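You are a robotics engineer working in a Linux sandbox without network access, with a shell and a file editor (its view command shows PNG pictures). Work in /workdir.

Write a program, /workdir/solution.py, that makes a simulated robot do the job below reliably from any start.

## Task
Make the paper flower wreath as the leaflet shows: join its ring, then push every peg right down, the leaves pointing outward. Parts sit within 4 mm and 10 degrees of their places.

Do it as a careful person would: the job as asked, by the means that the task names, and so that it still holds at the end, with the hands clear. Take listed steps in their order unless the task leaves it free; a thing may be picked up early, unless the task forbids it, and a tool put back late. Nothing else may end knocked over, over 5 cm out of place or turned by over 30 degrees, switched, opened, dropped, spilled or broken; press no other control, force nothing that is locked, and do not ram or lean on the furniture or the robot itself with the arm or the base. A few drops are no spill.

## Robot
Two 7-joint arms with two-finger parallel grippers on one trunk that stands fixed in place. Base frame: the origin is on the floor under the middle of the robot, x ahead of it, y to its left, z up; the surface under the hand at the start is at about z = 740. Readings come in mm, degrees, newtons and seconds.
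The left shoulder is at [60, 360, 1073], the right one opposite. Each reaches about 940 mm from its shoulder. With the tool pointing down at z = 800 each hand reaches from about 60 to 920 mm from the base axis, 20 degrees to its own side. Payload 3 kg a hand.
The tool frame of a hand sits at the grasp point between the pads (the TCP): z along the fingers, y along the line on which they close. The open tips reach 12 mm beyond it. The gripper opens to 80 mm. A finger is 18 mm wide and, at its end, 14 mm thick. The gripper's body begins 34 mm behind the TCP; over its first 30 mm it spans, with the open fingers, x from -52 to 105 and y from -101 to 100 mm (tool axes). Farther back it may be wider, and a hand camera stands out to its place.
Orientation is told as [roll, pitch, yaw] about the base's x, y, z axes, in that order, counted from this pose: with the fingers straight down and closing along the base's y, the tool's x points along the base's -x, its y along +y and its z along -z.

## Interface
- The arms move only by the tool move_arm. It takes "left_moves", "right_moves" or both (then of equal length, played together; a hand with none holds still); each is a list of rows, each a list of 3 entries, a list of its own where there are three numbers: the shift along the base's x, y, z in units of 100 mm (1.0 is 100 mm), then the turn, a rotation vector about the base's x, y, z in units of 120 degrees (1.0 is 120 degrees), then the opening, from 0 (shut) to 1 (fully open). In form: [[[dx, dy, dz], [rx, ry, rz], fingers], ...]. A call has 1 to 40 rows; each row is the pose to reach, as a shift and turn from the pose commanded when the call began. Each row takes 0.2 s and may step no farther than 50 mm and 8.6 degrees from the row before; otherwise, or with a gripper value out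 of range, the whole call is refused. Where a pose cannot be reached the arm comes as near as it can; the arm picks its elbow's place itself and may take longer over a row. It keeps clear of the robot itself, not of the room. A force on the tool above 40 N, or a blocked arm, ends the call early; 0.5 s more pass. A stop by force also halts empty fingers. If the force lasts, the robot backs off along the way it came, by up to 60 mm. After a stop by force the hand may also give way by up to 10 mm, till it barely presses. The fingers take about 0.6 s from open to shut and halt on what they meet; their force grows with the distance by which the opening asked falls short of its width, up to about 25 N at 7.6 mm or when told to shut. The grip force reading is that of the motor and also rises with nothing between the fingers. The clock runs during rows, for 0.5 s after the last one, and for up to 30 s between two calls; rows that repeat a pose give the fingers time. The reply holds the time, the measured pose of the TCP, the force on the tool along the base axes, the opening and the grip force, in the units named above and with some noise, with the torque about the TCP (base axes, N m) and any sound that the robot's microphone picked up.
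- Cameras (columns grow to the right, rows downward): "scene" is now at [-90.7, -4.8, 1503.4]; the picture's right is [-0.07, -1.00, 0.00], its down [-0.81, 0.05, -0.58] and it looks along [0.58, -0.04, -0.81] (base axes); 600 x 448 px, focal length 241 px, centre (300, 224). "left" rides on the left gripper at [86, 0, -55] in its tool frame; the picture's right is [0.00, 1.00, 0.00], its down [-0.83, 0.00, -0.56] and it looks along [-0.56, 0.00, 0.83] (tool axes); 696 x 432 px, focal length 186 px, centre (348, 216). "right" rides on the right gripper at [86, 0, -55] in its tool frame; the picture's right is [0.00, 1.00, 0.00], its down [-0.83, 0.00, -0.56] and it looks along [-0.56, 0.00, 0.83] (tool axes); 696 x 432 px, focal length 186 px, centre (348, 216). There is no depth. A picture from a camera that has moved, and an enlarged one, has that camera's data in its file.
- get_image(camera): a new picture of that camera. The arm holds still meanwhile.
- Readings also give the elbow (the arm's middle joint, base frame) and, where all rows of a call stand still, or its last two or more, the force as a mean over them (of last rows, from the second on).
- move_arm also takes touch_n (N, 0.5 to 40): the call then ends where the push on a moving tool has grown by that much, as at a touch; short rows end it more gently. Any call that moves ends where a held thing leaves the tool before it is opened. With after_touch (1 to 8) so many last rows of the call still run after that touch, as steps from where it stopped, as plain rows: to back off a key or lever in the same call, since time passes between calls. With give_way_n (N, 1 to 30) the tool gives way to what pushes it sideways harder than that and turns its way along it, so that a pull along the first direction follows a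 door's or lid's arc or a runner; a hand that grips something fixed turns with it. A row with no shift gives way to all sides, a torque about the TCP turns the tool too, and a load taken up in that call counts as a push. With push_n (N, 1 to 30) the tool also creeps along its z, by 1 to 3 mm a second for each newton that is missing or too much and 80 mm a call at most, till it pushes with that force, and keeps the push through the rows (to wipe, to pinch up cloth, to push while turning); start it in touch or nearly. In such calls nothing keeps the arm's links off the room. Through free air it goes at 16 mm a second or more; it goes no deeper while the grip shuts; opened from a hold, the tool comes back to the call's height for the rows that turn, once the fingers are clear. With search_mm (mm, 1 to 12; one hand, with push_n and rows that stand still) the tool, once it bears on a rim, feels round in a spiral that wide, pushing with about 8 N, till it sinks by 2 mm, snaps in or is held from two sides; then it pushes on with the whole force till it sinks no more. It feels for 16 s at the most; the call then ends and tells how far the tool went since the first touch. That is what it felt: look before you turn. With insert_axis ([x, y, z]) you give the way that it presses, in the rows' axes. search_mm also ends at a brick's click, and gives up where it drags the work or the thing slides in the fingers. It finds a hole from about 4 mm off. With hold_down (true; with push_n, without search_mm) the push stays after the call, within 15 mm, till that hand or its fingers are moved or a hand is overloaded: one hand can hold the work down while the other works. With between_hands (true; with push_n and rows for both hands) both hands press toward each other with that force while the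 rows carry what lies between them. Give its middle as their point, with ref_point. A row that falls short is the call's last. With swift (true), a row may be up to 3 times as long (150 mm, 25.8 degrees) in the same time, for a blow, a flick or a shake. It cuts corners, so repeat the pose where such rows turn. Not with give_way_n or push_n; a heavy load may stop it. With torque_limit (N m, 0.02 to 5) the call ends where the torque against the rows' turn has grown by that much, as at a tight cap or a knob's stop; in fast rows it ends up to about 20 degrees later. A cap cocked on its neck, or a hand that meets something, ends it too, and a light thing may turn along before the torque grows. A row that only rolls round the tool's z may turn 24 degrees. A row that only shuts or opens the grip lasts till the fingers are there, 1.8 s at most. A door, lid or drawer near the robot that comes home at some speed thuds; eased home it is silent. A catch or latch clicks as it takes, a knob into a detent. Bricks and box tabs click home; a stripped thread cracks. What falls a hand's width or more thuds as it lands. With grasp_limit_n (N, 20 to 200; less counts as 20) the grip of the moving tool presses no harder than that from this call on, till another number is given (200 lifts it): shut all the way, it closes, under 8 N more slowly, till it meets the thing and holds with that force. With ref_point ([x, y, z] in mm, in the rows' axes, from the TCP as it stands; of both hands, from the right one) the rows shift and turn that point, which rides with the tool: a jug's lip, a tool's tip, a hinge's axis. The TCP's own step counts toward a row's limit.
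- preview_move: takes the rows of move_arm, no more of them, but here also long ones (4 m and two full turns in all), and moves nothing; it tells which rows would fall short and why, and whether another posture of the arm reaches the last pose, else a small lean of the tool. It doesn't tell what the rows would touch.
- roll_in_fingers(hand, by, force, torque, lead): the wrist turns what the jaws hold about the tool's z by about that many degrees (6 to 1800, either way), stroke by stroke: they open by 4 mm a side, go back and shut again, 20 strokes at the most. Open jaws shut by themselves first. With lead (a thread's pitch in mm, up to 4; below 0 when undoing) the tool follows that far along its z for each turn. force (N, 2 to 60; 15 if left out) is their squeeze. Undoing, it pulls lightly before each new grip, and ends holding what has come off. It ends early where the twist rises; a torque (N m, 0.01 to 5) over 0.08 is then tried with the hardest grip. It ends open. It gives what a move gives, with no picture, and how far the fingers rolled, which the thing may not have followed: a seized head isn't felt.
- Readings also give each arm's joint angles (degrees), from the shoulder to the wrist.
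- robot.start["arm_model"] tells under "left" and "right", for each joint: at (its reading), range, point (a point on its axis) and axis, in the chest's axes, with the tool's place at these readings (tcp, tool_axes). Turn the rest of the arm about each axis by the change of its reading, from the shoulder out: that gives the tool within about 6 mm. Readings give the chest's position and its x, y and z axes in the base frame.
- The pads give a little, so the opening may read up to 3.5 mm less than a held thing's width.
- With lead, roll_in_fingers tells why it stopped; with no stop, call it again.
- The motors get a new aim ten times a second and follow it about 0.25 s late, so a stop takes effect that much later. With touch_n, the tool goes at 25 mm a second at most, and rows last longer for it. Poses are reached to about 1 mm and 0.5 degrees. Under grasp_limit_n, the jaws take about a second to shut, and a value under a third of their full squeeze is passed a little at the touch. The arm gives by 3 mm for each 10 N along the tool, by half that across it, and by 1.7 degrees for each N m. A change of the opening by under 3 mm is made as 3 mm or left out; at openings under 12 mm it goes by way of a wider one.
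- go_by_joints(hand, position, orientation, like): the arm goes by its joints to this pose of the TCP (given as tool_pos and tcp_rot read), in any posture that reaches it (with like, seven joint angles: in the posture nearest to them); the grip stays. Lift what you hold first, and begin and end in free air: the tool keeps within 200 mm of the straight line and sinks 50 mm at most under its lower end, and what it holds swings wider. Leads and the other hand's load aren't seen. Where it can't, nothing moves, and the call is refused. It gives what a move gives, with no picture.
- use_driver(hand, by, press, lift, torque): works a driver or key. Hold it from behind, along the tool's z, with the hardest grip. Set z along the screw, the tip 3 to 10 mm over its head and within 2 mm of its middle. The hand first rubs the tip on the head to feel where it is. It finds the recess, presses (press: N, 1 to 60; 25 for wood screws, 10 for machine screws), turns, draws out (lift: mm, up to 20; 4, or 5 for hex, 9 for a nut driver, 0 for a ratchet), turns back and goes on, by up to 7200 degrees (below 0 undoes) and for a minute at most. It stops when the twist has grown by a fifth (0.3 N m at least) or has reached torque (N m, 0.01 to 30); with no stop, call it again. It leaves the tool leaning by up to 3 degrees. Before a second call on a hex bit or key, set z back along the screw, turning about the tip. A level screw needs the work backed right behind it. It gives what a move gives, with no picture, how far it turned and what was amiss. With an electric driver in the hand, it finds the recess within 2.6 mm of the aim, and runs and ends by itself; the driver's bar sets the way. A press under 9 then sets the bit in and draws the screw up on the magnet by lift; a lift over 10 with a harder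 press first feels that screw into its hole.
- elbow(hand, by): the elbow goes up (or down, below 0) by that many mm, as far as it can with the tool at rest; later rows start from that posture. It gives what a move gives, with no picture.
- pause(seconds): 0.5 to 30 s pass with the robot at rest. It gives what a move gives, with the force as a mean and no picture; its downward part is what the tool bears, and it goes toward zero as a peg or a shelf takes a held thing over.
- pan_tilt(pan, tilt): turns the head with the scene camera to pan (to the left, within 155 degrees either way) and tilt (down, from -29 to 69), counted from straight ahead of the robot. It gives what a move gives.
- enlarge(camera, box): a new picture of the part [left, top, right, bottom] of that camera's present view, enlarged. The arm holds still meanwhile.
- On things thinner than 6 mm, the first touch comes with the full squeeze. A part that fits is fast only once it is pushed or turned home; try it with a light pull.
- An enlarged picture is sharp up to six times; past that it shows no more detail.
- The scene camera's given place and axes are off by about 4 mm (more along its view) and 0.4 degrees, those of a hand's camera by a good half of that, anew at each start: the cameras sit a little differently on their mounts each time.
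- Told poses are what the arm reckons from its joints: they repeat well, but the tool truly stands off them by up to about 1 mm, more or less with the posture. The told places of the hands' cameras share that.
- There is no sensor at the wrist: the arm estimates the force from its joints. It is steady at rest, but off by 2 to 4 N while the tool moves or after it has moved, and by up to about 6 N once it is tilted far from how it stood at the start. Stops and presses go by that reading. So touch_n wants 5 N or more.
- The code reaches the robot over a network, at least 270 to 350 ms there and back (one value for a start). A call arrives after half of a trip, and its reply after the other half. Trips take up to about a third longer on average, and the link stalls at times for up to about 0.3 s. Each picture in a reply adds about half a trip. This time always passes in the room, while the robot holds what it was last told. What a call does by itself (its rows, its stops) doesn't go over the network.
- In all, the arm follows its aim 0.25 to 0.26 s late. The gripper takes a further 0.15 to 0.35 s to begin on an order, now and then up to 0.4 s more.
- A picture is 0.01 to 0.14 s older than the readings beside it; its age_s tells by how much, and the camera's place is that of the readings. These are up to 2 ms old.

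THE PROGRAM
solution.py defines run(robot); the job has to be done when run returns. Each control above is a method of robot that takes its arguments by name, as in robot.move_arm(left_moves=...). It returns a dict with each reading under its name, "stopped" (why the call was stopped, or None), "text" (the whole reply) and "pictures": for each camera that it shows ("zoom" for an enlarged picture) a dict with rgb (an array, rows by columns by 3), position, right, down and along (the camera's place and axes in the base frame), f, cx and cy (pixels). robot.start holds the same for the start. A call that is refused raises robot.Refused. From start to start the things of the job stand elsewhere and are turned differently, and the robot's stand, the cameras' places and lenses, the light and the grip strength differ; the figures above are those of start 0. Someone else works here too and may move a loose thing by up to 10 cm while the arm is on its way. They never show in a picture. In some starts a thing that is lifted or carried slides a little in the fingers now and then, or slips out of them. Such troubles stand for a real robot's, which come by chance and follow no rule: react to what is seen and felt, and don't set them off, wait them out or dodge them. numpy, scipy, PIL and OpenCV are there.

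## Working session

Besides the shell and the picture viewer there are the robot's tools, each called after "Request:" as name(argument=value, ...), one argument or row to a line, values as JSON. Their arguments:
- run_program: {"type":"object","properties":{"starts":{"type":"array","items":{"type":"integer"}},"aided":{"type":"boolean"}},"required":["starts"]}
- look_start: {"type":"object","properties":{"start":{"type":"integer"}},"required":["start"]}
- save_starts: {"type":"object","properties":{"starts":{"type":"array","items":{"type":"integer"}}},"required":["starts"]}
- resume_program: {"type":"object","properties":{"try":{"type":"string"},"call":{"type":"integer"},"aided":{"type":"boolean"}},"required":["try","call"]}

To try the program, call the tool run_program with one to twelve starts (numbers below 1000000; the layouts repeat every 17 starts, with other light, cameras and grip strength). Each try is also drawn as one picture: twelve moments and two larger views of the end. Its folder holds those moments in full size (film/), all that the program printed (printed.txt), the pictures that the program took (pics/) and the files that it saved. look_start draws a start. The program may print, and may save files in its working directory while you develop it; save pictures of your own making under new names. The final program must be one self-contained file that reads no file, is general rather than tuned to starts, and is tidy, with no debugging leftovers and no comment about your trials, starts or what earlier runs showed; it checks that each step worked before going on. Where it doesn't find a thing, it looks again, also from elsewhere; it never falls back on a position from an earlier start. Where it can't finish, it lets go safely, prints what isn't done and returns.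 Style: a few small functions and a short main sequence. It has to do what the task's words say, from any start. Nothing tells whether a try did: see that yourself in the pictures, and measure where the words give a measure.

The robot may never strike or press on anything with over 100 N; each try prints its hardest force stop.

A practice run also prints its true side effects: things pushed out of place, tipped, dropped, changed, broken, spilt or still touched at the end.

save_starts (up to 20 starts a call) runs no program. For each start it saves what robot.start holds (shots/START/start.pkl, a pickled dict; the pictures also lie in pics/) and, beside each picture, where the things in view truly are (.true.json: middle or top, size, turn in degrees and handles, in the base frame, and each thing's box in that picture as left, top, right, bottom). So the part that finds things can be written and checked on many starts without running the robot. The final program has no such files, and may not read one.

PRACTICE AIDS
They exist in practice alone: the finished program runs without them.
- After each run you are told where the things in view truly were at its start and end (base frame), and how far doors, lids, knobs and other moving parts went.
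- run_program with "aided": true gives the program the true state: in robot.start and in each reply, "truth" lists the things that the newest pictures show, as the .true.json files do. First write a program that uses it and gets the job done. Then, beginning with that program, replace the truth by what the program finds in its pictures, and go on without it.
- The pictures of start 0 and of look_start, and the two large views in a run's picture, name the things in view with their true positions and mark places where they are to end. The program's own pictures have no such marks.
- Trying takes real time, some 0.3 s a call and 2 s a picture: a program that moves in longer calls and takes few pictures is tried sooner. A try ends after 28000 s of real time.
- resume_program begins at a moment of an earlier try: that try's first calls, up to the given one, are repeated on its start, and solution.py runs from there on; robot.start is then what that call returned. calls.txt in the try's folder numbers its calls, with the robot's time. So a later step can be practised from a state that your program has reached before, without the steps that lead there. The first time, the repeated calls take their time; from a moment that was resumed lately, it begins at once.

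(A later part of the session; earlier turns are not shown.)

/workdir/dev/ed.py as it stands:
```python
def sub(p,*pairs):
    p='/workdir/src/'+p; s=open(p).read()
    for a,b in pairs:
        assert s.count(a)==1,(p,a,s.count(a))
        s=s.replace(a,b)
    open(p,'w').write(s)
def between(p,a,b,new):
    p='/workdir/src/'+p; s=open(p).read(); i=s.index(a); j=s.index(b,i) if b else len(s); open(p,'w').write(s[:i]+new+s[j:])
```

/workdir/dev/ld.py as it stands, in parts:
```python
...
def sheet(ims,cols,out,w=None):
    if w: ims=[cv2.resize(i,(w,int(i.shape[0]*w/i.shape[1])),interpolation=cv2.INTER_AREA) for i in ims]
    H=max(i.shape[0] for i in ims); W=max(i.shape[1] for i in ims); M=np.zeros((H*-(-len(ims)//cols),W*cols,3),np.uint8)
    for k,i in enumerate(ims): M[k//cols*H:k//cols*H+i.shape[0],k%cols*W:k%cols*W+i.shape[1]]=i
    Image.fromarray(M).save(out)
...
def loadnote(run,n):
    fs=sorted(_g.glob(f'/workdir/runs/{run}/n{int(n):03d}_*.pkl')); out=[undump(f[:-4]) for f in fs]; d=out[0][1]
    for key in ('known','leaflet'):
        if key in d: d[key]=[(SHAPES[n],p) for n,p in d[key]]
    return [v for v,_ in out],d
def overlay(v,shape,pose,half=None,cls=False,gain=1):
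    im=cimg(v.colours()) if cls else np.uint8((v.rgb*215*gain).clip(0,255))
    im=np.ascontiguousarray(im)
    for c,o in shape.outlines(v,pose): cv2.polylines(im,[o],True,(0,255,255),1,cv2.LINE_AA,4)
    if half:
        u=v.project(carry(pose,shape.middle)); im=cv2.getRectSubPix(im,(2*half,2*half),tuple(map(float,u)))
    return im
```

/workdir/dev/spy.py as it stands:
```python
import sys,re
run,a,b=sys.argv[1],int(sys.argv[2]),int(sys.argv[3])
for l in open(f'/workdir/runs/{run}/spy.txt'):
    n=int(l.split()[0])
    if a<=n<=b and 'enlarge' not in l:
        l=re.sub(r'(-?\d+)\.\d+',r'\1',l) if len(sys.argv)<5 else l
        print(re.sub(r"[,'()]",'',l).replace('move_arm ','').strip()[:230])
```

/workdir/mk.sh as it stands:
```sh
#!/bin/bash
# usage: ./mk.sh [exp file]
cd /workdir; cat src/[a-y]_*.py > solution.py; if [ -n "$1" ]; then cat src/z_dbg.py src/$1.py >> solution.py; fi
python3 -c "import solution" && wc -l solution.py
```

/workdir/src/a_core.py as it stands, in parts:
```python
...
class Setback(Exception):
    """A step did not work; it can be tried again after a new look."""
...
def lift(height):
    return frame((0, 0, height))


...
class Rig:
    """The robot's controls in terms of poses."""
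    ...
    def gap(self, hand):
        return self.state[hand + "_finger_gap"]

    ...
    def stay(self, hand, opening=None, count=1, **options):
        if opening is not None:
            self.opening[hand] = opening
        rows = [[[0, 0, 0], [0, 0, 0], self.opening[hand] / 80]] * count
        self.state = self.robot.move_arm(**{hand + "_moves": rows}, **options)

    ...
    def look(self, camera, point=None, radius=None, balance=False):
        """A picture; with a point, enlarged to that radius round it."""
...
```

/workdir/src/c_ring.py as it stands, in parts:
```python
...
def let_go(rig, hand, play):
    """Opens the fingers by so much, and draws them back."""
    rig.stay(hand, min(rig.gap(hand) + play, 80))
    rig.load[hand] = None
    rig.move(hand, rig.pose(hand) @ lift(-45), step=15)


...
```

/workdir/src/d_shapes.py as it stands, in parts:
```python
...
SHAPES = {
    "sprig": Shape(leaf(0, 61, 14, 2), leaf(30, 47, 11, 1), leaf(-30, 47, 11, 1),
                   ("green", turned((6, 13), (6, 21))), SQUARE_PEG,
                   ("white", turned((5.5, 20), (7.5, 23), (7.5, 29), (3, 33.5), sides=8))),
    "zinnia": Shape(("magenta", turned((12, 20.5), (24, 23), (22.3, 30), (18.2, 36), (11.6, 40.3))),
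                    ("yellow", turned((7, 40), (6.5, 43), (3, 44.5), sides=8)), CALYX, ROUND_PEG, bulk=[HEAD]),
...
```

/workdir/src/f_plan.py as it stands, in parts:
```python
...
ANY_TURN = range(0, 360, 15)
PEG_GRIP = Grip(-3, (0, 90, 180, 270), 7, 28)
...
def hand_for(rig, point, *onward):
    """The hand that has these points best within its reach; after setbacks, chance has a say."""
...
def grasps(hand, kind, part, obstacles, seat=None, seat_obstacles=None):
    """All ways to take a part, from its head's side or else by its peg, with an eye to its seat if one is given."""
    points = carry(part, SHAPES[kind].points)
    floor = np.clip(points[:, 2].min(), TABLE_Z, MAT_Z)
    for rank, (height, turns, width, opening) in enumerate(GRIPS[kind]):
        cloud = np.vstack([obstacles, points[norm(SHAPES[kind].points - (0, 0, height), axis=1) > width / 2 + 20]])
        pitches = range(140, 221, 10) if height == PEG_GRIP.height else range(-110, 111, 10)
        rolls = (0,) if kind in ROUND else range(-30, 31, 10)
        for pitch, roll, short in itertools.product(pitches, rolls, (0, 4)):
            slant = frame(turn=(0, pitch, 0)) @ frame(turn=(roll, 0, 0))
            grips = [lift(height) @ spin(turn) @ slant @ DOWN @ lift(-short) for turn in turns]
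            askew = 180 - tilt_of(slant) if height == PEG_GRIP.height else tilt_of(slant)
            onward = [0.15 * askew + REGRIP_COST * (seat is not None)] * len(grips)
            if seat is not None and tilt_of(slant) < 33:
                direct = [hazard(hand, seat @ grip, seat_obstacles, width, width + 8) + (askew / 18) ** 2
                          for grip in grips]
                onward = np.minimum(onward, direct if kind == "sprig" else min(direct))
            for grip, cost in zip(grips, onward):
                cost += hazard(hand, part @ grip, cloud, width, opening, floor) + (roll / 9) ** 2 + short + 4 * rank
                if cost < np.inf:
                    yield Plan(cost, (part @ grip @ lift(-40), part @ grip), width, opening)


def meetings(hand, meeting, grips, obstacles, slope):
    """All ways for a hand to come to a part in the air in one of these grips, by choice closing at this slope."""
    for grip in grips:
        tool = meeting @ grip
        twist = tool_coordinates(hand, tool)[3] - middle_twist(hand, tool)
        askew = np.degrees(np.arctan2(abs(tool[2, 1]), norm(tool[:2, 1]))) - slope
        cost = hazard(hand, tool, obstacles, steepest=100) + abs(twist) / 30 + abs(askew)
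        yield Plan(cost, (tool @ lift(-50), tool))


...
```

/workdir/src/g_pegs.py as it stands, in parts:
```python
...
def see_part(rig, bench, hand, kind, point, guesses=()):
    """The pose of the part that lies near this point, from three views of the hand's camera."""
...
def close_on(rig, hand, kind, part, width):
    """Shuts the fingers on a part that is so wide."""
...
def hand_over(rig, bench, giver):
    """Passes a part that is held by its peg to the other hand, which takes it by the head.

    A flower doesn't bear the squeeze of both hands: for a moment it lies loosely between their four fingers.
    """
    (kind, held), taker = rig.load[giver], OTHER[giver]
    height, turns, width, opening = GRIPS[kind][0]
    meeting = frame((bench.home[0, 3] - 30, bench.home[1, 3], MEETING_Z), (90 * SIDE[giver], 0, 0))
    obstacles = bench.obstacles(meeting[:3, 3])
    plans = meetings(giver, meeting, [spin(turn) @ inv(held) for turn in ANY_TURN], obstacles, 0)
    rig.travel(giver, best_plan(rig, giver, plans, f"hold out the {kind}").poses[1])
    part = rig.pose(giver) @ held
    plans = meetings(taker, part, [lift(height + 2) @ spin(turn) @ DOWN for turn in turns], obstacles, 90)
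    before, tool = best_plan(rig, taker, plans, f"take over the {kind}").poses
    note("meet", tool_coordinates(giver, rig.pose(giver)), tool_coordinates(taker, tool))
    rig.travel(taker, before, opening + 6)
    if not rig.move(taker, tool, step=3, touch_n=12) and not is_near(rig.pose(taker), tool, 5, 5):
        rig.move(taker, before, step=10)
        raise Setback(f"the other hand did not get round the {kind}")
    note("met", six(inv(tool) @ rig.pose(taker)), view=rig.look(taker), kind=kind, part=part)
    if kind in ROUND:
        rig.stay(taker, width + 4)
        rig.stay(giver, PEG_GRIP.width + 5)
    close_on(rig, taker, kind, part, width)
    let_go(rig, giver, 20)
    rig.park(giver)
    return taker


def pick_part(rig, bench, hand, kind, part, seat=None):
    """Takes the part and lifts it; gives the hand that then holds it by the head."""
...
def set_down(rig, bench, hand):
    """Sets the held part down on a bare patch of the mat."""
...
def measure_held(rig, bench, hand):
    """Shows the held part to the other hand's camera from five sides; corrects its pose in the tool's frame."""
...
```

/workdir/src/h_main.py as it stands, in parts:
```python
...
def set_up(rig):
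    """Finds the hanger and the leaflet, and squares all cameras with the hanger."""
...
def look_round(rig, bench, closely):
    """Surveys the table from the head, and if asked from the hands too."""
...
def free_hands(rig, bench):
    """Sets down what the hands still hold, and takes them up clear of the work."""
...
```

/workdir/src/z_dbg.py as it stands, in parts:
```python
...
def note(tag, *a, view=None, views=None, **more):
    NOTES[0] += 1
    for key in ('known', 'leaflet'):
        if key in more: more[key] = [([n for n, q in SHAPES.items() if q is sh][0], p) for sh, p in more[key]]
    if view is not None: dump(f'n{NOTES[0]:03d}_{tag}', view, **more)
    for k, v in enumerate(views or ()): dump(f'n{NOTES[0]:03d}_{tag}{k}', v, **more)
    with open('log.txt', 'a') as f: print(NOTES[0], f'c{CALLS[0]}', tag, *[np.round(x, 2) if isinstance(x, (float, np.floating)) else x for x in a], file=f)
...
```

```bash
cd /workdir; for s in 3 20 37 71 88; do echo == $s; grep -A7 " grasp " runs/024_start$s/log.txt | tail -8 | cut -c1-150; n=$(grep " met " runs/024_start$s/log.txt | cut -d' ' -f2 | tr -d c); python3 dev/spy.py 024_start$s $((n-1)) $((n+4)) x | sed 's/\] \[[-0-9. ]*\] \[[-0-9 ]*\]$//' | cut -c1-150; done
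```

```text
== 3
8 c64 grasp 8.96 [ 377.7   488.15  785.91 -120.04   -1.2     0.23] [   0.      0.     -3.   -155.88   90.      0.  ] 7
9 c67 still 1355.01 [-0.36 -0.61]
10 c69 gap 6.9 29.5 [-0.9, -0.9, 3.3]
11 c73 meet [474.5   27.8  910.4  -89.93 -90.07  -0.  ] [474.79 -10.09 910.5    0.37  89.97   0.31]
12 c76 met [-0.01  0.3  -0.21  0.17  0.2   0.17]
13 c79 gap 44.6 17.6 [1.9, -1.2, 0.0]
14 c96 held zinnia 592.36 [ 0.31 -0.19 -2.58  0.41  0.27  0.    1.26]
15 c97 set_down [ 408.87 -136.71  767.  ] [ 409.   -136.51  786.59   90.     -0.13    0.31] 0.0
75 126.0 r 17 [474.8 -10.3 910.8] [89.8 0.0 0.4] [1.7 -1.5 -0.2] 66.0 0.0 [266.9 -332.0 1323.9] [0 26 21 135 104 76 -73]
76 get_image None
77 128.0 r 1 [474.8 -10.1 910.9] [89.8 -0.1 0.3] [1.9 -1.3 -0.4] 49.9 0.4 [266.9 -332.0 1323.9] [0 26 21 135 104 76 -73]
78 129.2 l 1 [474.7 28.2 909.9] [-125.8 -89.8 35.8] [-3.9 -1.7 0.7] 12.0 0.0 [266.0 338.0 1325.9] [-2 25 20 137 103 77 -163]
79 130.7 r 1 [474.8 -10.1 910.9] [89.8 0.0 0.3] [1.9 -1.2 0.0] 44.6 17.6 [266.9 -332.0 1323.9] [0 26 21 135 104 76 -73]
80 131.9 l 1 [474.7 28.2 909.9] [-126.6 -89.8 36.7] [-4.0 -1.9 0.6] 32.0 0.2 [266.0 338.0 1325.9] [-2 25 20 137 103 77 -163]
== 20
6 c44 grasp 8.68 [ 377.98  487.74  787.02 -106.37   -0.89    1.08] [  0.     0.    -3.   -23.49 178.46   0.  ] 7
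7 c47 still 1426.68 [-0.27 -0.08]
8 c49 gap 7.0 22.2 [0.1, 0.4, 1.1]
9 c53 meet [476.6   29.   908.8  -89.62 -90.13  -0.  ] [475.88  -9.3  908.79  -0.01  90.12   0.02]
10 c56 met [-0.62  0.11  0.3   0.02  0.19  0.08]
11 c59 gap 41.9 17.1 [-1.6, -1.0, 4.0]
12 c77 held zinnia 464.57 [-7.45 -7.86 25.43 -5.17 59.9   0.   -0.16]
13 c78 set_down [ 412.7  -137.04  767.  ] [ 421.64 -131.59  761.49    0.      0.     -0.  ] 60.17
55 100.2 r 17 [476.5 -9.0 908.9] [90.1 0.1 0.2] [-1.9 -1.4 3.7] 65.9 0.0 [279.0 -359.1 1314.9] [-11 29 32 135 102 71 -74]
56 get_image None
57 102.4 r 1 [476.6 -9.3 908.9] [90.1 0.6 0.2] [-1.8 -1.0 3.8] 49.9 0.0 [279.0 -359.1 1314.9] [-11 29 32 135 102 71 -74]
58 104.4 l 1 [476.2 28.7 909.7] [-106.9 -89.6 16.9] [0.2 -1.8 0.8] 11.8 0.2 [265.1 333.9 1326.1] [0 25 17 136 103 78 -163]
59 106.0 r 1 [476.6 -9.3 908.9] [90.1 0.6 0.2] [-1.6 -1.0 4.0] 41.9 17.1 [279.0 -359.1 1314.9] [-11 29 32 135 102 71 -74]
60 107.5 l 1 [476.2 28.7 909.6] [-107.3 -89.6 17.2] [0.3 -1.7 0.9] 32.0 0.1 [265.1 333.9 1326.1] [0 25 17 136 103 78 -163]
== 37
6 c44 grasp 8.91 [377.36 488.65 786.06 -89.49  -1.19   0.56] [  -0.     -0.     -3.   -127.28  127.28    0.  ] 7
7 c47 still 1400.71 [-0.08 -0.39]
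8 c49 gap 7.0 22.1 [0.1, -0.8, 1.6]
9 c53 meet [476.8   29.9  909.3  -90.05 -89.83  -0.31] [476.55  -8.96 909.84   0.27  89.99   0.2 ]
10 c57 met [ 0.05 -0.44 -0.04  0.09  0.07 -0.06]
11 c60 gap 44.6 21.2 [2.4, -1.9, 3.0]
12 c77 held zinnia 686.03 [-0.18  0.25 -1.76  0.27 -2.73  0.    1.38]
13 c78 set_down [ 409.76 -136.21  767.  ] [ 409.86 -137.57  785.87   90.      2.66    0.18] 0.0
56 96.0 r 17 [476.5 -9.0 909.4] [89.9 -0.2 0.2] [2.4 -1.8 3.0] 65.9 0.0 [272.9 -343.1 1320.1] [-5 27 25 135 103 74 -74]
57 get_image None
58 97.7 r 1 [476.5 -9.1 909.6] [89.9 -0.2 0.2] [2.4 -1.8 2.9] 50.0 0.0 [272.9 -343.1 1320.1] [-5 27 25 135 103 74 -74]
59 99.1 l 1 [476.8 29.8 909.3] [54.9 -89.7 -144.7] [0.6 0.9 -5.5] 11.9 0.1 [262.9 327.8 1327.0] [3 25 15 137 104 79 -163]
60 101.0 r 1 [476.5 -9.1 909.6] [89.9 -0.2 0.2] [2.4 -1.9 3.0] 44.6 21.2 [272.9 -343.1 1320.1] [-5 27 25 135 103 74 -74]
61 102.5 l 1 [476.8 29.8 909.3] [54.7 -89.7 -144.5] [0.7 1.1 -5.4] 32.1 0.1 [262.9 327.8 1327.0] [3 25 15 137 104 79 -163]
== 71
6 c44 grasp 8.81 [377.26 488.02 786.3   72.88  -0.44   0.49] [   0.      0.     -3.   -142.8   109.58    0.  ] 7
7 c47 still 1459.96 [ 0.12 -0.03]
8 c49 gap 6.9 27.9 [-1.9, -0.3, 1.4]
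9 c54 meet [474.7   27.1  909.7  -90.14 -89.91   0.16] [474.36 -10.19 909.94   0.    89.96  -0.09]
10 c57 met [ 0.86 -0.74  0.29 -0.04  0.16  0.16]
11 c60 gap 0.0 0.0 [0.5, 1.2, -2.5]
56 96.6 r 17 [473.5 -9.9 909.2] [90.0 0.1 0.1] [0.6 1.1 -2.5] 66.0 0.0 [266.1 -326.2 1323.9] [2 26 18 136 105 77 -73]
57 get_image None
58 98.5 r 1 [473.6 -9.8 909.3] [89.9 0.1 0.1] [0.6 1.2 -2.6] 49.9 0.0 [266.1 -326.2 1323.9] [2 26 18 136 105 77 -73]
59 99.8 l 1 [474.9 27.6 909.6] [-19.6 -89.9 -70.4] [1.1 -0.4 -0.5] 11.7 0.1 [263.1 329.0 1327.0] [2 25 16 137 104 78 -163]
60 102.6 r 1 [473.6 -9.8 909.3] [89.9 0.1 0.1] [0.5 1.2 -2.5] 0.0 0.0 [266.1 -326.2 1323.9] [2 26 18 136 105 77 -73] heard: thud
61 104.1 r 1 [473.6 -9.8 909.3] [89.9 0.1 0.1] [0.5 1.3 -2.5] 14.0 0.1 [266.1 -326.2 1323.9] [2 26 18 136 105 77 -73]
== 88
7 c54 grasp 8.77 [ 377.84  487.12  786.43 -121.93   -0.5     0.41] [   0.      0.     -3.   -155.88   90.      0.  ] 7
8 c57 still 1375.82 [-0.23  0.15]
9 c59 gap 6.7 33.5 [-0.1, -1.2, 1.6]
10 c63 meet [475.7   26.4  910.   -90.4  -90.     0.63] [475.95 -11.87 910.49  -0.06  89.76  -0.29]
11 c66 met [ 0.05 -0.49  0.07 -0.04  0.09  0.03]
12 c69 gap 44.5 18.3 [2.1, -2.4, -2.6]
13 c86 held zinnia 612.97 [-0.87 -0.26 -2.57  0.89 -2.37  0.   -0.08]
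14 c87 set_down [ 403.9  -137.93  767.  ] [ 403.8  -139.83  786.64   90.      2.51   -0.37] 0.0
65 108.6 r 17 [475.9 -11.8 910.0] [89.8 -0.1 -0.1] [2.0 -2.6 -2.7] 65.9 0.1 [268.0 -333.1 1324.1] [0 26 21 136 105 76 -73]
66 get_image None
67 110.5 r 1 [475.9 -12.0 910.0] [89.8 -0.1 -0.2] [2.0 -2.5 -3.1] 49.9 0.0 [268.0 -333.1 1324.1] [0 26 21 136 105 76 -73]
68 111.7 l 1 [475.9 27.4 909.7] [-59.2 -89.9 -31.1] [-0.3 -2.5 0.2] 11.8 0.2 [265.0 334.1 1326.1] [0 25 18 136 103 78 -163]
69 113.4 r 1 [476.0 -12.0 910.2] [89.8 -0.1 -0.2] [2.1 -2.4 -2.6] 44.5 18.3 [267.0 -332.9 1324.0] [0 26 21 136 105 76 -73]
70 114.8 l 1 [475.9 27.4 909.8] [-59.0 -89.9 -31.4] [-0.2 -2.5 0.3] 31.7 0.1 [265.0 334.1 1326.1] [0 25 18 136 103 78 -163]
```

```bash
cd /workdir; python3 - <<'E'
exec(open('dev/ld.py').read())
ims=[]
for s in (3,20,37,71,88):
    n=[l.split()[0] for l in open(f'runs/024_start{s}/log.txt') if ' met ' in l][0]
    V,d=loadnote(f'024_start{s}',n)
    v=V[0]; im=overlay(v,SHAPES[d['kind']],d['part'],90,False,1.3)
    ims.append(cv2.resize(im,(360,360),interpolation=cv2.INTER_CUBIC))
sheet(ims,5,'/tmp/m.png')
E
```

```text
(no output)
```

View /tmp/m.png

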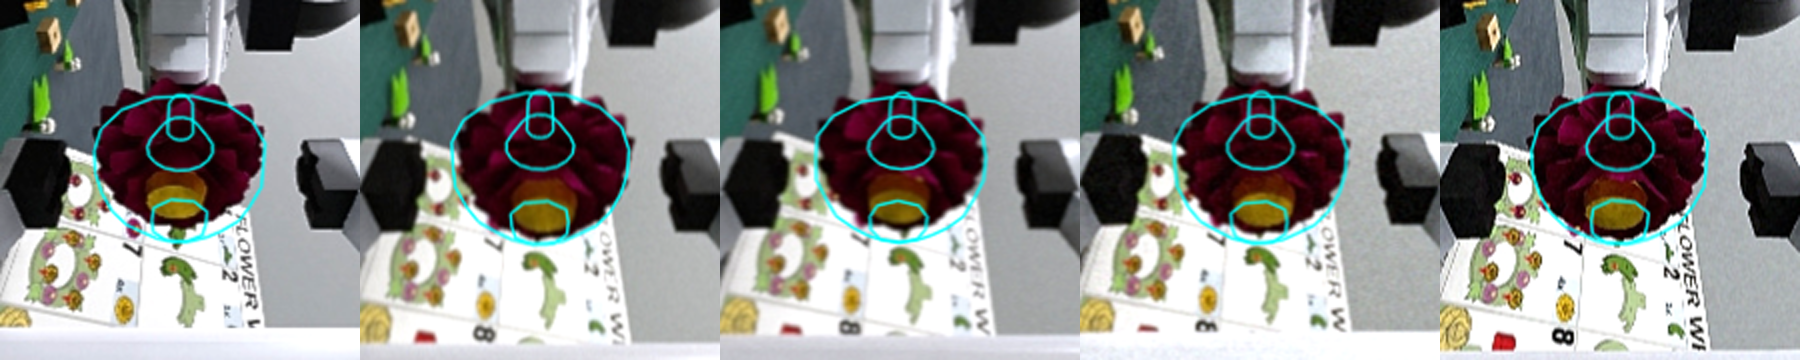

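```bash
cd /workdir; for s in 3 20 37 71 88; do n=$(grep " meet " runs/024_start$s/log.txt | cut -d' ' -f2 | tr -d c); python3 dev/spy.py 024_start$s $((n-4)) $((n-1)) x | grep -v preview | awk '{printf "%s/%s ", $14,$15} END {print ""}'; done
python3 - <<'E'
exec(open('dev/ed.py').read())
sub('g_pegs.py',("for turn in ANY_TURN], obstacles, 0)","for turn in ANY_TURN], obstacles, 90)"),("for turn in turns], obstacles, 90)","for turn in turns], obstacles, 0)"),
("rig.stay(giver, PEG_GRIP.width + 5)","rig.stay(giver, PEG_GRIP.width + 3.3)"),
("    close_on(rig, taker, kind, part, width)\n","    close_on(rig, taker, kind, part, width)\n    CYCLE(rig, giver, taker, kind, part)\n"),
("lift(height + 2)","lift(height)"))
sub('f_plan.py',("+ abs(askew)\n","+ abs(askew) / 5\n"))
E
cat > src/exp4.py <<'E'
def CYCLE(rig, giver, taker, kind, part):
    for k in range(3):
        note("cyc", rig.gap(giver), rig.gap(taker), rig.state[taker + "_gripper_force"], view=rig.look(taker), kind=kind, part=part)
        rig.stay(taker, 50); rig.stay(giver, 0); f = rig.state[giver + "_gripper_force"], rig.gap(giver)
        rig.stay(giver, 10.3); rig.stay(taker, 0)
        note("cyc2", *f)
    note("cyc", rig.gap(giver), rig.gap(taker), rig.state[taker + "_gripper_force"], view=rig.look(taker), kind=kind, part=part)
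def _run(robot):
    rig = Rig(robot); bench = set_up(rig)
    for _ in range(3):
      look_round(rig, bench, False)
      try:
        kind, point = max([l for l in bench.loose if l[0] == "zinnia"], key=lambda l: l[1][1])
        hand = hand_for(rig, point)
        part = see_part(rig, bench, hand, kind, point)
        hand = pick_part(rig, bench, hand, kind, part)
        measure_held(rig, bench, hand)
        set_down(rig, bench, hand)
        return
      except Setback as s:
        print(s); free_hands(rig, bench)
        if "moved" not in str(s): return
E
./mk.sh exp4
```

```text
6.9/29.5 6.9/28.4 6.9/29.1 
7.0/22.2 7.0/22.7 7.0/22.6 
7.0/22.1 7.0/22.2 7.0/21.9 
6.9/28.7 6.9/27.9 6.9/27.8 
6.7/33.5 6.7/33.9 6.7/33.7 
1406 solution.py
```

Request:
run_program(
  starts=[3,20,71,88],
)

```text
start 3: the program ran to its end; ended at 190 s after 109 calls; force stops 0; side effects: none; picture: runs/025_start3/film.png
truly, at the start (base frame, mm): wreath arc middle [375.0, -270.0, 758.0], turned -90.0 degrees; wreath arc middle [450.0, -270.0, 758.0], turned -90.0 degrees; wreath arc middle [525.0, -270.0, 758.0], turned -90.0 degrees; leaf sprig middle [693.0, 346.0, 749.0], turned 84.0 degrees; leaf sprig middle [672.0, 232.0, 753.0], turned 114.0 degrees; leaf sprig middle [619.0, -188.0, 764.0], turned -11.0 degrees; leaf sprig middle [654.0, -316.0, 761.0], turned 167.0 degrees; paper zinnia middle [377.0, 487.0, 762.0], turned -141.0 degrees; paper marigold middle [355.0, 322.0, 771.0], turned -54.0 degrees; paper zinnia middle [453.0, 390.0, 772.0], turned -90.0 degrees; paper marigold middle [417.0, 28.0, 771.0], turned -132.0 degrees; paper zinnia middle [392.0, 142.0, 771.0], turned 128.0 degrees; paper marigold middle [453.0, 312.0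, 772.0], turned -90.0 degrees; paper zinnia middle [531.0, 312.0, 772.0], turned -90.0 degrees; paper marigold middle [531.0, 234.0, 772.0], turned -90.0 degrees; ribbon bow middle [375.0, 234.0, 768.0], turned -67.0 degrees
truly, at the end (base frame, mm): wreath arc middle [375.0, -270.0, 758.0], turned -90.0 degrees; wreath arc middle [450.0, -270.0, 758.0], turned -90.0 degrees; wreath arc middle [525.0, -270.0, 758.0], turned -90.0 degrees; leaf sprig middle [693.0, 346.0, 749.0], turned 84.0 degrees; leaf sprig middle [672.0, 232.0, 753.0], turned 114.0 degrees; leaf sprig middle [619.0, -188.0, 764.0], turned -11.0 degrees; leaf sprig middle [654.0, -316.0, 761.0], turned 167.0 degrees; paper zinnia middle [475.0, 21.0, 771.0], turned -45.0 degrees; paper marigold middle [355.0, 322.0, 771.0], turned -54.0 degrees; paper zinnia middle [453.0, 390.0, 772.0], turned -90.0 degrees; paper marigold middle [417.0, 28.0, 771.0], turned -132.0 degrees; paper zinnia middle [392.0, 142.0, 771.0], turned 128.0 degrees; paper marigold middle [453.0, 312.0, 772.0], turned -90.0 degrees; paper zinnia middle [531.0, 312.0, 772.0], turned -90.0 degrees; paper marigold middle [531.0, 234.0, 772.0], turned -90.0 degrees; ribbon bow middle [375.0, 234.0, 768.0], turned -68.0 degrees
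the zinnia has moved
the zinnia is not in the fingers as planned

start 20: the program ran to its end; ended at 126 s after 67 calls; force stops 0; side effects: none; picture: runs/025_start20/film.png
truly, at the start (base frame, mm): wreath arc middle [376.0, -269.0, 758.0], turned -90.0 degrees; wreath arc middle [451.0, -269.0, 758.0], turned -90.0 degrees; wreath arc middle [526.0, -269.0, 758.0], turned -90.0 degrees; leaf sprig middle [693.0, 346.0, 749.0], turned 84.0 degrees; leaf sprig middle [672.0, 232.0, 753.0], turned 114.0 degrees; leaf sprig middle [619.0, -187.0, 764.0], turned -11.0 degrees; leaf sprig middle [654.0, -316.0, 761.0], turned 167.0 degrees; paper zinnia middle [377.0, 487.0, 762.0], turned -141.0 degrees; paper marigold middle [355.0, 322.0, 771.0], turned -54.0 degrees; paper zinnia middle [453.0, 390.0, 772.0], turned -90.0 degrees; paper marigold middle [417.0, 28.0, 771.0], turned -132.0 degrees; paper zinnia middle [392.0, 142.0, 771.0], turned 128.0 degrees; paper marigold middle [453.0, 312.0, 772.0], turned -90.0 degrees; paper zinnia middle [531.0, 312.0, 772.0], turned -90.0 degrees; paper marigold middle [531.0, 234.0, 772.0], turned -90.0 degrees; ribbon bow middle [375.0, 234.0, 768.0], turned -67.0 degrees
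truly, at the end (base frame, mm): wreath arc middle [376.0, -269.0, 758.0], turned -90.0 degrees; wreath arc middle [451.0, -269.0, 758.0], turned -90.0 degrees; wreath arc middle [526.0, -269.0, 758.0], turned -90.0 degrees; leaf sprig middle [693.0, 346.0, 749.0], turned 84.0 degrees; leaf sprig middle [672.0, 232.0, 753.0], turned 114.0 degrees; leaf sprig middle [619.0, -187.0, 764.0], turned -11.0 degrees; leaf sprig middle [654.0, -316.0, 761.0], turned 167.0 degrees; paper zinnia middle [475.0, 21.0, 771.0], turned 166.0 degrees; paper marigold middle [355.0, 322.0, 771.0], turned -54.0 degrees; paper zinnia middle [453.0, 390.0, 772.0], turned -90.0 degrees; paper marigold middle [417.0, 28.0, 771.0], turned -132.0 degrees; paper zinnia middle [392.0, 142.0, 771.0], turned 128.0 degrees; paper marigold middle [453.0, 312.0, 772.0], turned -90.0 degrees; paper zinnia middle [531.0, 312.0, 772.0], turned -90.0 degrees; paper marigold middle [531.0, 234.0, 772.0], turned -90.0 degrees; ribbon bow middle [375.0, 234.0, 768.0], turned -68.0 degrees
the fingers missed the zinnia

start 71: the program ran to its end; ended at 156 s after 89 calls; force stops 0; side effects: none; picture: runs/025_start71/film.png
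truly, at the start (base frame, mm): wreath arc middle [376.0, -269.0, 758.0], turned -90.0 degrees; wreath arc middle [451.0, -269.0, 758.0], turned -90.0 degrees; wreath arc middle [526.0, -269.0, 758.0], turned -90.0 degrees; leaf sprig middle [693.0, 346.0, 749.0], turned 84.0 degrees; leaf sprig middle [672.0, 232.0, 753.0], turned 114.0 degrees; leaf sprig middle [619.0, -187.0, 764.0], turned -11.0 degrees; leaf sprig middle [654.0, -316.0, 761.0], turned 167.0 degrees; paper zinnia middle [377.0, 487.0, 762.0], turned -141.0 degrees; paper marigold middle [355.0, 322.0, 771.0], turned -54.0 degrees; paper zinnia middle [453.0, 390.0, 772.0], turned -90.0 degrees; paper marigold middle [417.0, 28.0, 771.0], turned -132.0 degrees; paper zinnia middle [392.0, 142.0, 771.0], turned 128.0 degrees; paper marigold middle [453.0, 312.0, 772.0], turned -90.0 degrees; paper zinnia middle [531.0, 312.0, 772.0], turned -90.0 degrees; paper marigold middle [531.0, 234.0, 772.0], turned -90.0 degrees; ribbon bow middle [375.0, 234.0, 768.0], turned -67.0 degrees
truly, at the end (base frame, mm): wreath arc middle [376.0, -269.0, 758.0], turned -90.0 degrees; wreath arc middle [451.0, -269.0, 758.0], turned -90.0 degrees; wreath arc middle [526.0, -269.0, 758.0], turned -90.0 degrees; leaf sprig middle [693.0, 346.0, 749.0], turned 84.0 degrees; leaf sprig middle [672.0, 232.0, 753.0], turned 114.0 degrees; leaf sprig middle [619.0, -187.0, 764.0], turned -11.0 degrees; leaf sprig middle [654.0, -316.0, 761.0], turned 167.0 degrees; paper zinnia middle [476.0, 10.0, 771.0], turned 133.0 degrees; paper marigold middle [355.0, 322.0, 771.0], turned -54.0 degrees; paper zinnia middle [453.0, 390.0, 772.0], turned -90.0 degrees; paper marigold middle [417.0, 28.0, 771.0], turned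 -132.0 degrees; paper zinnia middle [392.0, 142.0, 771.0], turned 128.0 degrees; paper marigold middle [453.0, 312.0, 772.0], turned -90.0 degrees; paper zinnia middle [531.0, 312.0, 772.0], turned -90.0 degrees; paper marigold middle [531.0, 234.0, 772.0], turned -90.0 degrees; ribbon bow middle [375.0, 234.0, 768.0], turned -68.0 degrees
the zinnia is not in the fingers as planned

start 88: the program ran to its end; ended at 153 s after 88 calls; force stops 0; side effects: none; picture: runs/025_start88/film.png
truly, at the start (base frame, mm): wreath arc middle [375.0, -270.0, 758.0], turned -90.0 degrees; wreath arc middle [450.0, -270.0, 758.0], turned -90.0 degrees; wreath arc middle [525.0, -270.0, 758.0], turned -90.0 degrees; leaf sprig middle [693.0, 346.0, 749.0], turned 84.0 degrees; leaf sprig middle [672.0, 232.0, 753.0], turned 114.0 degrees; leaf sprig middle [619.0, -188.0, 764.0], turned -11.0 degrees; leaf sprig middle [654.0, -316.0, 761.0], turned 167.0 degrees; paper zinnia middle [377.0, 487.0, 762.0], turned -141.0 degrees; paper marigold middle [355.0, 322.0, 771.0], turned -54.0 degrees; paper zinnia middle [453.0, 390.0, 772.0], turned -90.0 degrees; paper marigold middle [417.0, 28.0, 771.0], turned -132.0 degrees; paper zinnia middle [392.0, 142.0, 771.0], turned 128.0 degrees; paper marigold middle [453.0, 312.0, 772.0], turned -90.0 degrees; paper zinnia middle [531.0, 312.0, 772.0], turned -90.0 degrees; paper marigold middle [531.0, 234.0, 772.0], turned -90.0 degrees; ribbon bow middle [375.0, 234.0, 768.0], turned -67.0 degrees
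truly, at the end (base frame, mm): wreath arc middle [375.0, -270.0, 758.0], turned -90.0 degrees; wreath arc middle [450.0, -270.0, 758.0], turned -90.0 degrees; wreath arc middle [525.0, -270.0, 758.0], turned -90.0 degrees; leaf sprig middle [693.0, 346.0, 749.0], turned 84.0 degrees; leaf sprig middle [672.0, 232.0, 753.0], turned 114.0 degrees; leaf sprig middle [619.0, -188.0, 764.0], turned -11.0 degrees; leaf sprig middle [654.0, -316.0, 761.0], turned 167.0 degrees; paper zinnia middle [475.0, 11.0, 771.0], turned 164.0 degrees; paper marigold middle [355.0, 322.0, 771.0], turned -54.0 degrees; paper zinnia middle [453.0, 390.0, 772.0], turned -90.0 degrees; paper marigold middle [417.0, 28.0, 771.0], turned -132.0 degrees; paper zinnia middle [392.0, 142.0, 771.0], turned 128.0 degrees; paper marigold middle [453.0, 312.0, 772.0], turned -90.0 degrees; paper zinnia middle [531.0, 312.0, 772.0], turned -90.0 degrees; paper marigold middle [531.0, 234.0, 772.0], turned -90.0 degrees; ribbon bow middle [375.0, 234.0, 768.0], turned -68.0 degrees
the zinnia is not in the fingers as planned
```

```bash
cd /workdir; for s in 3 20 71 88; do echo == $s; grep -A9 " meet " runs/025_start$s/log.txt | cut -c1-110; done; n=$(grep " met " runs/025_start20/log.txt | cut -d' ' -f2 | tr -d c); python3 dev/spy.py 025_start20 $((n-1)) $((n+4)) x | cut -c1-190
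python3 - <<'E'
exec(open('dev/ld.py').read())
ims=[]
for s in (3,71,88):
    for n in [l.split()[0] for l in open(f'runs/025_start{s}/log.txt') if ' met ' in l or ' cyc ' in l]:
        V,d=loadnote(f'025_start{s}',n)
        v=V[0]; im=overlay(v,SHAPES[d['kind']],d['part'],80,False,1.3)
        ims.append(cv2.resize(im,(240,240),interpolation=cv2.INTER_CUBIC))
sheet(ims,5,'/tmp/m.png')
E
```

```text
== 3
12 c66 meet [473.9   27.9  909.9   -0.2  -90.     0.63] [474.69  -7.78 909.86  90.    90.02  -0.16]
13 c70 met [-0.04 -0.01  0.18  0.1  -0.16  0.19]
14 c73 gap 44.9 19.3 [5.8, -2.4, -0.1]
15 c74 cyc 9.9 44.9 19.3
16 c78 cyc2 19.6 7.1
17 c79 cyc 10.1 0.0 28.1
18 c83 cyc2 22.0 0.0
19 c84 cyc 9.9 0.0 13.5
20 c88 cyc2 23.8 0.0
21 c89 cyc 9.9 0.0 15.4
== 20
8 c45 meet [475.5   27.9  910.9   -0.5  -89.8    0.78] [474.57  -8.63 910.39  89.6   90.24  -0.41]
9 c49 met [ 0.69 -0.33 -0.07 -0.26  0.09  0.23]
10 c52 gap 0.0 23.4 [-2.0, -2.3, 3.0]
11 c59 set_down [613.43 186.82 767.  ] [597.33 172.29 800.27  30.    26.93 -31.24] 138.51
== 71
8 c46 meet [475.6   28.9  910.2    0.6  -90.1   -0.16] [475.21  -7.22 909.88  89.92  90.06   0.56]
9 c50 met [-0.02 -0.19  0.52  0.16  0.12  0.06]
10 c53 gap 45.3 17.2 [-0.4, 2.2, -1.5]
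11 c54 cyc 9.9 45.3 17.2
12 c58 cyc2 29.1 6.7
13 c59 cyc 10.6 0.5 0.1
14 c63 cyc2 12.3 0.0
15 c64 cyc 9.9 0.0 0.0
16 c68 cyc2 21.3 0.0
17 c69 cyc 9.9 0.0 0.2
== 88
8 c45 meet [477.2   27.8  910.6    0.1  -89.8    0.16] [476.81  -9.08 910.52  89.72  90.    -0.04]
9 c49 met [ 0.12  0.41  0.58 -0.12  0.09  0.03]
10 c52 gap 45.1 16.9 [1.9, -1.9, -3.4]
11 c53 cyc 9.6 45.1 16.9
12 c57 cyc2 21.0 6.7
13 c58 cyc 10.9 0.0 30.8
14 c62 cyc2 11.5 0.0
15 c63 cyc 9.9 0.0 15.0
16 c67 cyc2 23.9 0.0
17 c68 cyc 9.9 0.0 16.1
48 88.4 r 17 [474.9 -8.7 909.7] [113.8 -89.6 -23.8] [-1.8 -2.8 3.0] 65.9 0.1 [279.8 -363.8 1315.1] [-13 29 34 135 102 70 -164]
49 get_image None
50 90.5 r 1 [474.9 -8.7 909.7] [113.7 -89.7 -23.7] [-1.8 -2.9 3.0] 49.9 0.0 [279.1 -364.1 1314.9] [-13 29 34 135 102 70 -164]
51 92.1 l 1 [476.4 27.7 910.9] [-90.3 0.0 -0.4] [-1.5 -1.7 0.7] 9.9 0.0 [268.0 341.0 1324.0] [-3 26 20 136 102 77 -73] heard: thud
52 95.2 r 1 [474.9 -8.7 909.8] [113.7 -89.7 -23.7] [-2.0 -2.3 3.0] 0.0 23.4 [279.1 -364.1 1314.9] [-13 29 34 135 102 70 -164]
53 96.5 r 1 [474.9 -8.7 909.7] [113.8 -89.7 -23.8] [-1.9 -2.8 3.0] 14.1 0.1 [279.1 -364.1 1314.9] [-13 29 34 135 102 70 -164]
```

View /tmp/m.png

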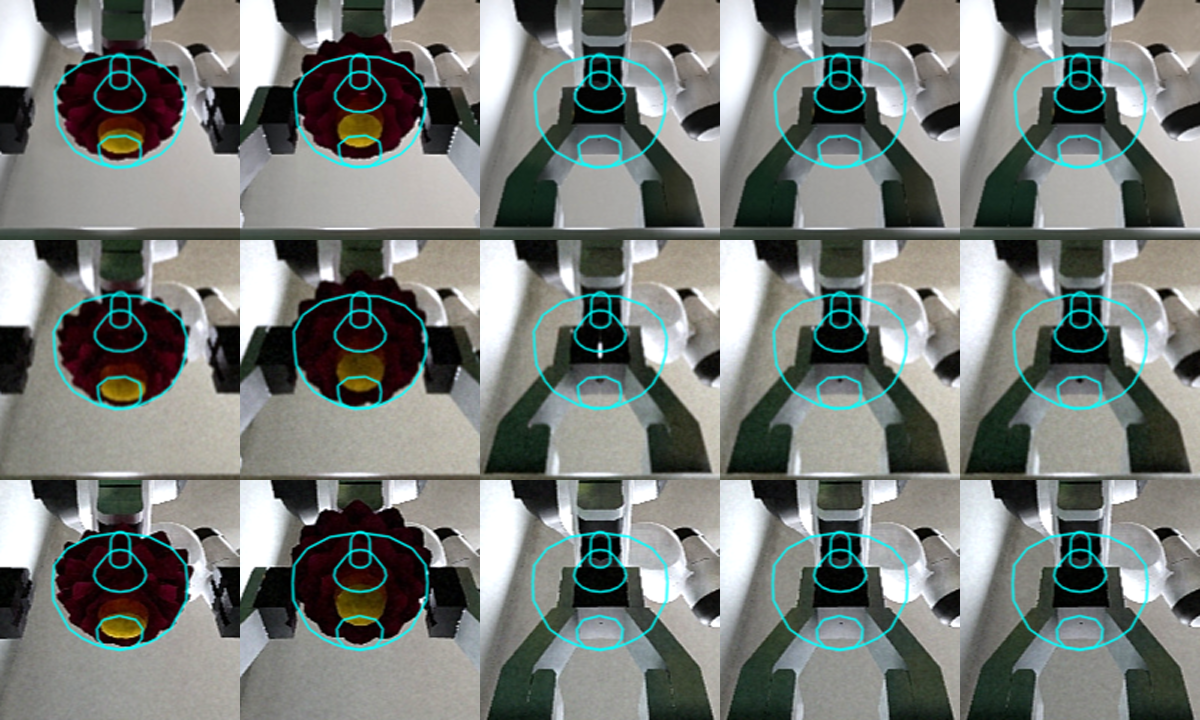

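```bash
cd /workdir
cat > src/exp5.py <<'E'
def close_on(rig, hand, kind, part, width):
    out = []
    rig.stay(hand, width + 7, grasp_limit_n=20)
    for ask in ((7.8, 7.5, 7.2, 6.9, 6.5, 6, 5, 4, 0) if width < 10 else (46.5, 46, 45.5, 45, 44.5, 44, 43, 0)):
        rig.stay(hand, ask)
        a = rig.gap(hand), rig.state[hand + "_gripper_force"]
        rig.stay(hand, count=8)
        out.append(f"{ask}:{a[0]}/{a[1]:.0f}>{rig.gap(hand)}/{rig.state[hand + '_gripper_force']:.0f}")
        rig.stay(hand, width + 7)
    print(*out)
    let_go(rig, hand, 5)
    raise Setback("done")
def _run(robot):
    rig = Rig(robot); bench = set_up(rig)
    for k in (-1, -2):
      for _ in range(2):
        look_round(rig, bench, False)
        try:
            kind, point = sorted([l for l in bench.loose if l[0] == "zinnia"], key=lambda l: l[1][1])[k]
            hand = hand_for(rig, point)
            part = see_part(rig, bench, hand, kind, point)
            hand = pick_part(rig, bench, hand, kind, part)
        except Setback as s:
            if "done" in str(s): break
E
./mk.sh exp5
```

```text
1408 solution.py
```

Request:
run_program(
  starts=[20,88],
)

```text
start 20: the program ran to its end; ended at 193 s after 112 calls; force stops 0; side effects: wreath zinnia broken; picture: runs/026_start20/film.png
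truly, at the start (base frame, mm): wreath arc middle [376.0, -269.0, 758.0], turned -90.0 degrees; wreath arc middle [451.0, -269.0, 758.0], turned -90.0 degrees; wreath arc middle [526.0, -269.0, 758.0], turned -90.0 degrees; leaf sprig middle [693.0, 346.0, 749.0], turned 84.0 degrees; leaf sprig middle [672.0, 232.0, 753.0], turned 114.0 degrees; leaf sprig middle [619.0, -187.0, 764.0], turned -11.0 degrees; leaf sprig middle [654.0, -316.0, 761.0], turned 167.0 degrees; paper zinnia middle [377.0, 487.0, 762.0], turned -141.0 degrees; paper marigold middle [355.0, 322.0, 771.0], turned -54.0 degrees; paper zinnia middle [453.0, 390.0, 772.0], turned -90.0 degrees; paper marigold middle [417.0, 28.0, 771.0], turned -132.0 degrees; paper zinnia middle [392.0, 142.0, 771.0], turned 128.0 degrees; paper marigold middle [453.0, 312.0, 772.0], turned -90.0 degrees; paper zinnia middle [531.0, 312.0, 772.0], turned -90.0 degrees; paper marigold middle [531.0, 234.0, 772.0], turned -90.0 degrees; ribbon bow middle [375.0, 234.0, 768.0], turned -67.0 degrees
truly, at the end (base frame, mm): wreath arc middle [376.0, -269.0, 758.0], turned -90.0 degrees; wreath arc middle [451.0, -269.0, 758.0], turned -90.0 degrees; wreath arc middle [526.0, -269.0, 758.0], turned -90.0 degrees; leaf sprig middle [693.0, 346.0, 749.0], turned 84.0 degrees; leaf sprig middle [672.0, 232.0, 753.0], turned 114.0 degrees; leaf sprig middle [619.0, -187.0, 764.0], turned -11.0 degrees; leaf sprig middle [654.0, -316.0, 761.0], turned 167.0 degrees; paper zinnia middle [377.0, 487.0, 762.0], turned -140.0 degrees; paper marigold middle [355.0, 322.0, 771.0], turned -54.0 degrees; paper zinnia middle [453.0, 390.0, 772.0], turned -90.0 degrees; paper marigold middle [417.0, 28.0, 771.0], turned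 -132.0 degrees; paper zinnia middle [392.0, 142.0, 771.0], turned 128.0 degrees; paper marigold middle [453.0, 312.0, 772.0], turned -90.0 degrees; paper zinnia middle [531.0, 312.0, 772.0], turned -90.0 degrees; paper marigold middle [531.0, 234.0, 772.0], turned -90.0 degrees; ribbon bow middle [375.0, 234.0, 768.0], turned -68.0 degrees
7.8:7.7/2>7.7/2 7.5:9.3/0>7.7/3 7.2:7.4/5>7.4/4 6.9:7.4/5>7.4/5 6.5:13.4/0>7.0/30 6:7.0/32>7.0/30 5:7.0/30>7.0/30 4:6.7/35>6.7/36 0:7.0/20>7.0/19
46.5:46.1/36>46.7/0 46:47.7/0>47.7/0 45.5:45.4/3>45.4/3 45:45.4/4>45.4/3 44.5:44.8/9>42.2/31 44:43.5/8>43.5/8 43:43.5/16>41.3/34 0:41.9/19>41.9/20

start 88: the program ran to its end; ended at 200 s after 114 calls; force stops 0; side effects: none; picture: runs/026_start88/film.png
truly, at the start (base frame, mm): wreath arc middle [375.0, -270.0, 758.0], turned -90.0 degrees; wreath arc middle [450.0, -270.0, 758.0], turned -90.0 degrees; wreath arc middle [525.0, -270.0, 758.0], turned -90.0 degrees; leaf sprig middle [693.0, 346.0, 749.0], turned 84.0 degrees; leaf sprig middle [672.0, 232.0, 753.0], turned 114.0 degrees; leaf sprig middle [619.0, -188.0, 764.0], turned -11.0 degrees; leaf sprig middle [654.0, -316.0, 761.0], turned 167.0 degrees; paper zinnia middle [377.0, 487.0, 762.0], turned -141.0 degrees; paper marigold middle [355.0, 322.0, 771.0], turned -54.0 degrees; paper zinnia middle [453.0, 390.0, 772.0], turned -90.0 degrees; paper marigold middle [417.0, 28.0, 771.0], turned -132.0 degrees; paper zinnia middle [392.0, 142.0, 771.0], turned 128.0 degrees; paper marigold middle [453.0, 312.0, 772.0], turned -90.0 degrees; paper zinnia middle [531.0, 312.0, 772.0], turned -90.0 degrees; paper marigold middle [531.0, 234.0, 772.0], turned -90.0 degrees; ribbon bow middle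 [375.0, 234.0, 768.0], turned -67.0 degrees
truly, at the end (base frame, mm): wreath arc middle [375.0, -270.0, 758.0], turned -90.0 degrees; wreath arc middle [450.0, -270.0, 758.0], turned -90.0 degrees; wreath arc middle [525.0, -270.0, 758.0], turned -90.0 degrees; leaf sprig middle [693.0, 346.0, 749.0], turned 84.0 degrees; leaf sprig middle [672.0, 232.0, 753.0], turned 114.0 degrees; leaf sprig middle [619.0, -188.0, 764.0], turned -11.0 degrees; leaf sprig middle [654.0, -316.0, 761.0], turned 167.0 degrees; paper zinnia middle [378.0, 487.0, 762.0], turned -142.0 degrees; paper marigold middle [355.0, 322.0, 771.0], turned -54.0 degrees; paper zinnia middle [453.0, 390.0, 772.0], turned -90.0 degrees; paper marigold middle [417.0, 28.0, 771.0], turned -132.0 degrees; paper zinnia middle [392.0, 142.0, 771.0], turned 128.0 degrees; paper marigold middle [453.0, 312.0, 772.0], turned -90.0 degrees; paper zinnia middle [531.0, 312.0, 772.0], turned -90.0 degrees; paper marigold middle [531.0, 234.0, 772.0], turned -90.0 degrees; ribbon bow middle [375.0, 234.0, 768.0], turned -68.0 degrees
7.8:8.6/0>8.6/0 7.5:9.0/0>9.0/0 7.2:13.1/0>7.7/1 6.9:8.6/0>8.6/0 6.5:11.8/0>6.7/30 6:8.6/0>6.7/30 5:6.7/29>6.7/29 4:6.7/32>6.7/32 0:7.0/18>7.0/18
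46.5:48.3/0>48.3/0 46:48.3/0>46.1/3 45.5:48.0/0>45.8/4 45:45.8/4>45.8/4 44.5:45.4/10>45.8/5 44:45.4/8>45.4/8 43:45.4/11>45.4/11 0:44.8/17>44.8/17
```

```bash
cd /workdir; n=$(grep -n crack runs/026_start20/spy.txt | head -1 | cut -d: -f1); grep -c crack runs/026_start20/spy.txt; python3 dev/spy.py 026_start20 $((n-16)) $((n+9)) x | awk '{print $1,$2,$3,$4,$11,$12,$13,$14,$15,$26,$27,$28}'; grep " grasp " runs/026_start*/log.txt | cut -c1-150
```

```text
1
85 150.1 l 14 [0.2 -0.7 1.5] 60.5 0.3   
86 152.3 l 1 [0.3 -0.3 1.5] 52.5 0.0   
87 153.7 l 1 [0.5 -0.3 1.5] 46.1 36.0   
88 154.4 l 8 [0.5 -0.2 1.4] 46.7 0.0 stopped in row
89 156.0 l 1 [0.4 -0.3 1.3] 52.8 0.1   
90 157.3 l 1 [0.4 -0.2 1.4] 47.7 0.0   
91 159.8 l 8 [0.4 -0.1 1.5] 47.7 0.0   
92 161.1 l 1 [0.4 -0.3 1.4] 52.8 0.0   
93 163.1 l 1 [0.0 -0.2 1.4] 45.4 2.8   
94 165.5 l 8 [0.0 0.1 1.5] 45.4 3.3   
95 166.8 l 1 [0.3 -0.2 1.5] 52.5 0.0   
96 168.1 l 1 [0.2 -0.3 1.6] 45.4 3.6   
97 170.6 l 8 [0.2 -0.2 1.6] 45.4 3.1   
98 172.1 l 1 [0.2 -0.2 1.5] 52.5 0.1   
99 173.3 l 1 [0.1 -0.2 1.5] 44.8 9.4   
100 174.1 l 8 [0.3 -0.3 1.6] 42.2 31.3 heard: crack |
101 175.4 l 1 [0.1 -0.3 1.6] 53.4 0.1   
102 176.9 l 1 [0.2 -0.2 1.6] 43.5 8.2   
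103 179.3 l 8 [0.2 -0.2 1.8] 43.5 8.3   
104 180.9 l 1 [0.1 -0.4 1.6] 52.5 0.1   
105 182.3 l 1 [0.2 -0.2 1.6] 43.5 15.9   
106 183.1 l 8 [0.3 -0.3 1.5] 41.3 33.6 stopped in row
107 184.4 l 1 [0.2 0.0 1.6] 53.4 0.1   
108 186.1 l 1 [0.3 -0.1 1.6] 41.9 19.3   
109 188.6 l 8 [0.3 -0.1 1.5] 41.9 19.6   
runs/026_start20/log.txt:5 c35 grasp 8.68 [ 377.91  487.64  786.86 -120.25   -0.26    1.07] [   0.      0.     -3.   -155.88   90.      0.  ] 7
runs/026_start20/log.txt:9 c81 grasp 1.23 [453.06 390.49 782.47  60.     0.    -0.  ] [ 0.  0. 33.  0. -0. 60.] 46
runs/026_start88/log.txt:5 c36 grasp 8.83 [ 378.1   487.48  786.34 -135.62   -1.11    0.42] [  -0.      0.     -3.   -166.3    68.88    0.  ] 7
runs/026_start88/log.txt:9 c83 grasp 1.62 [453.16 390.03 782.47  45.     0.    -0.  ] [ 0.  0. 33.  0. -0. 45.] 46
```

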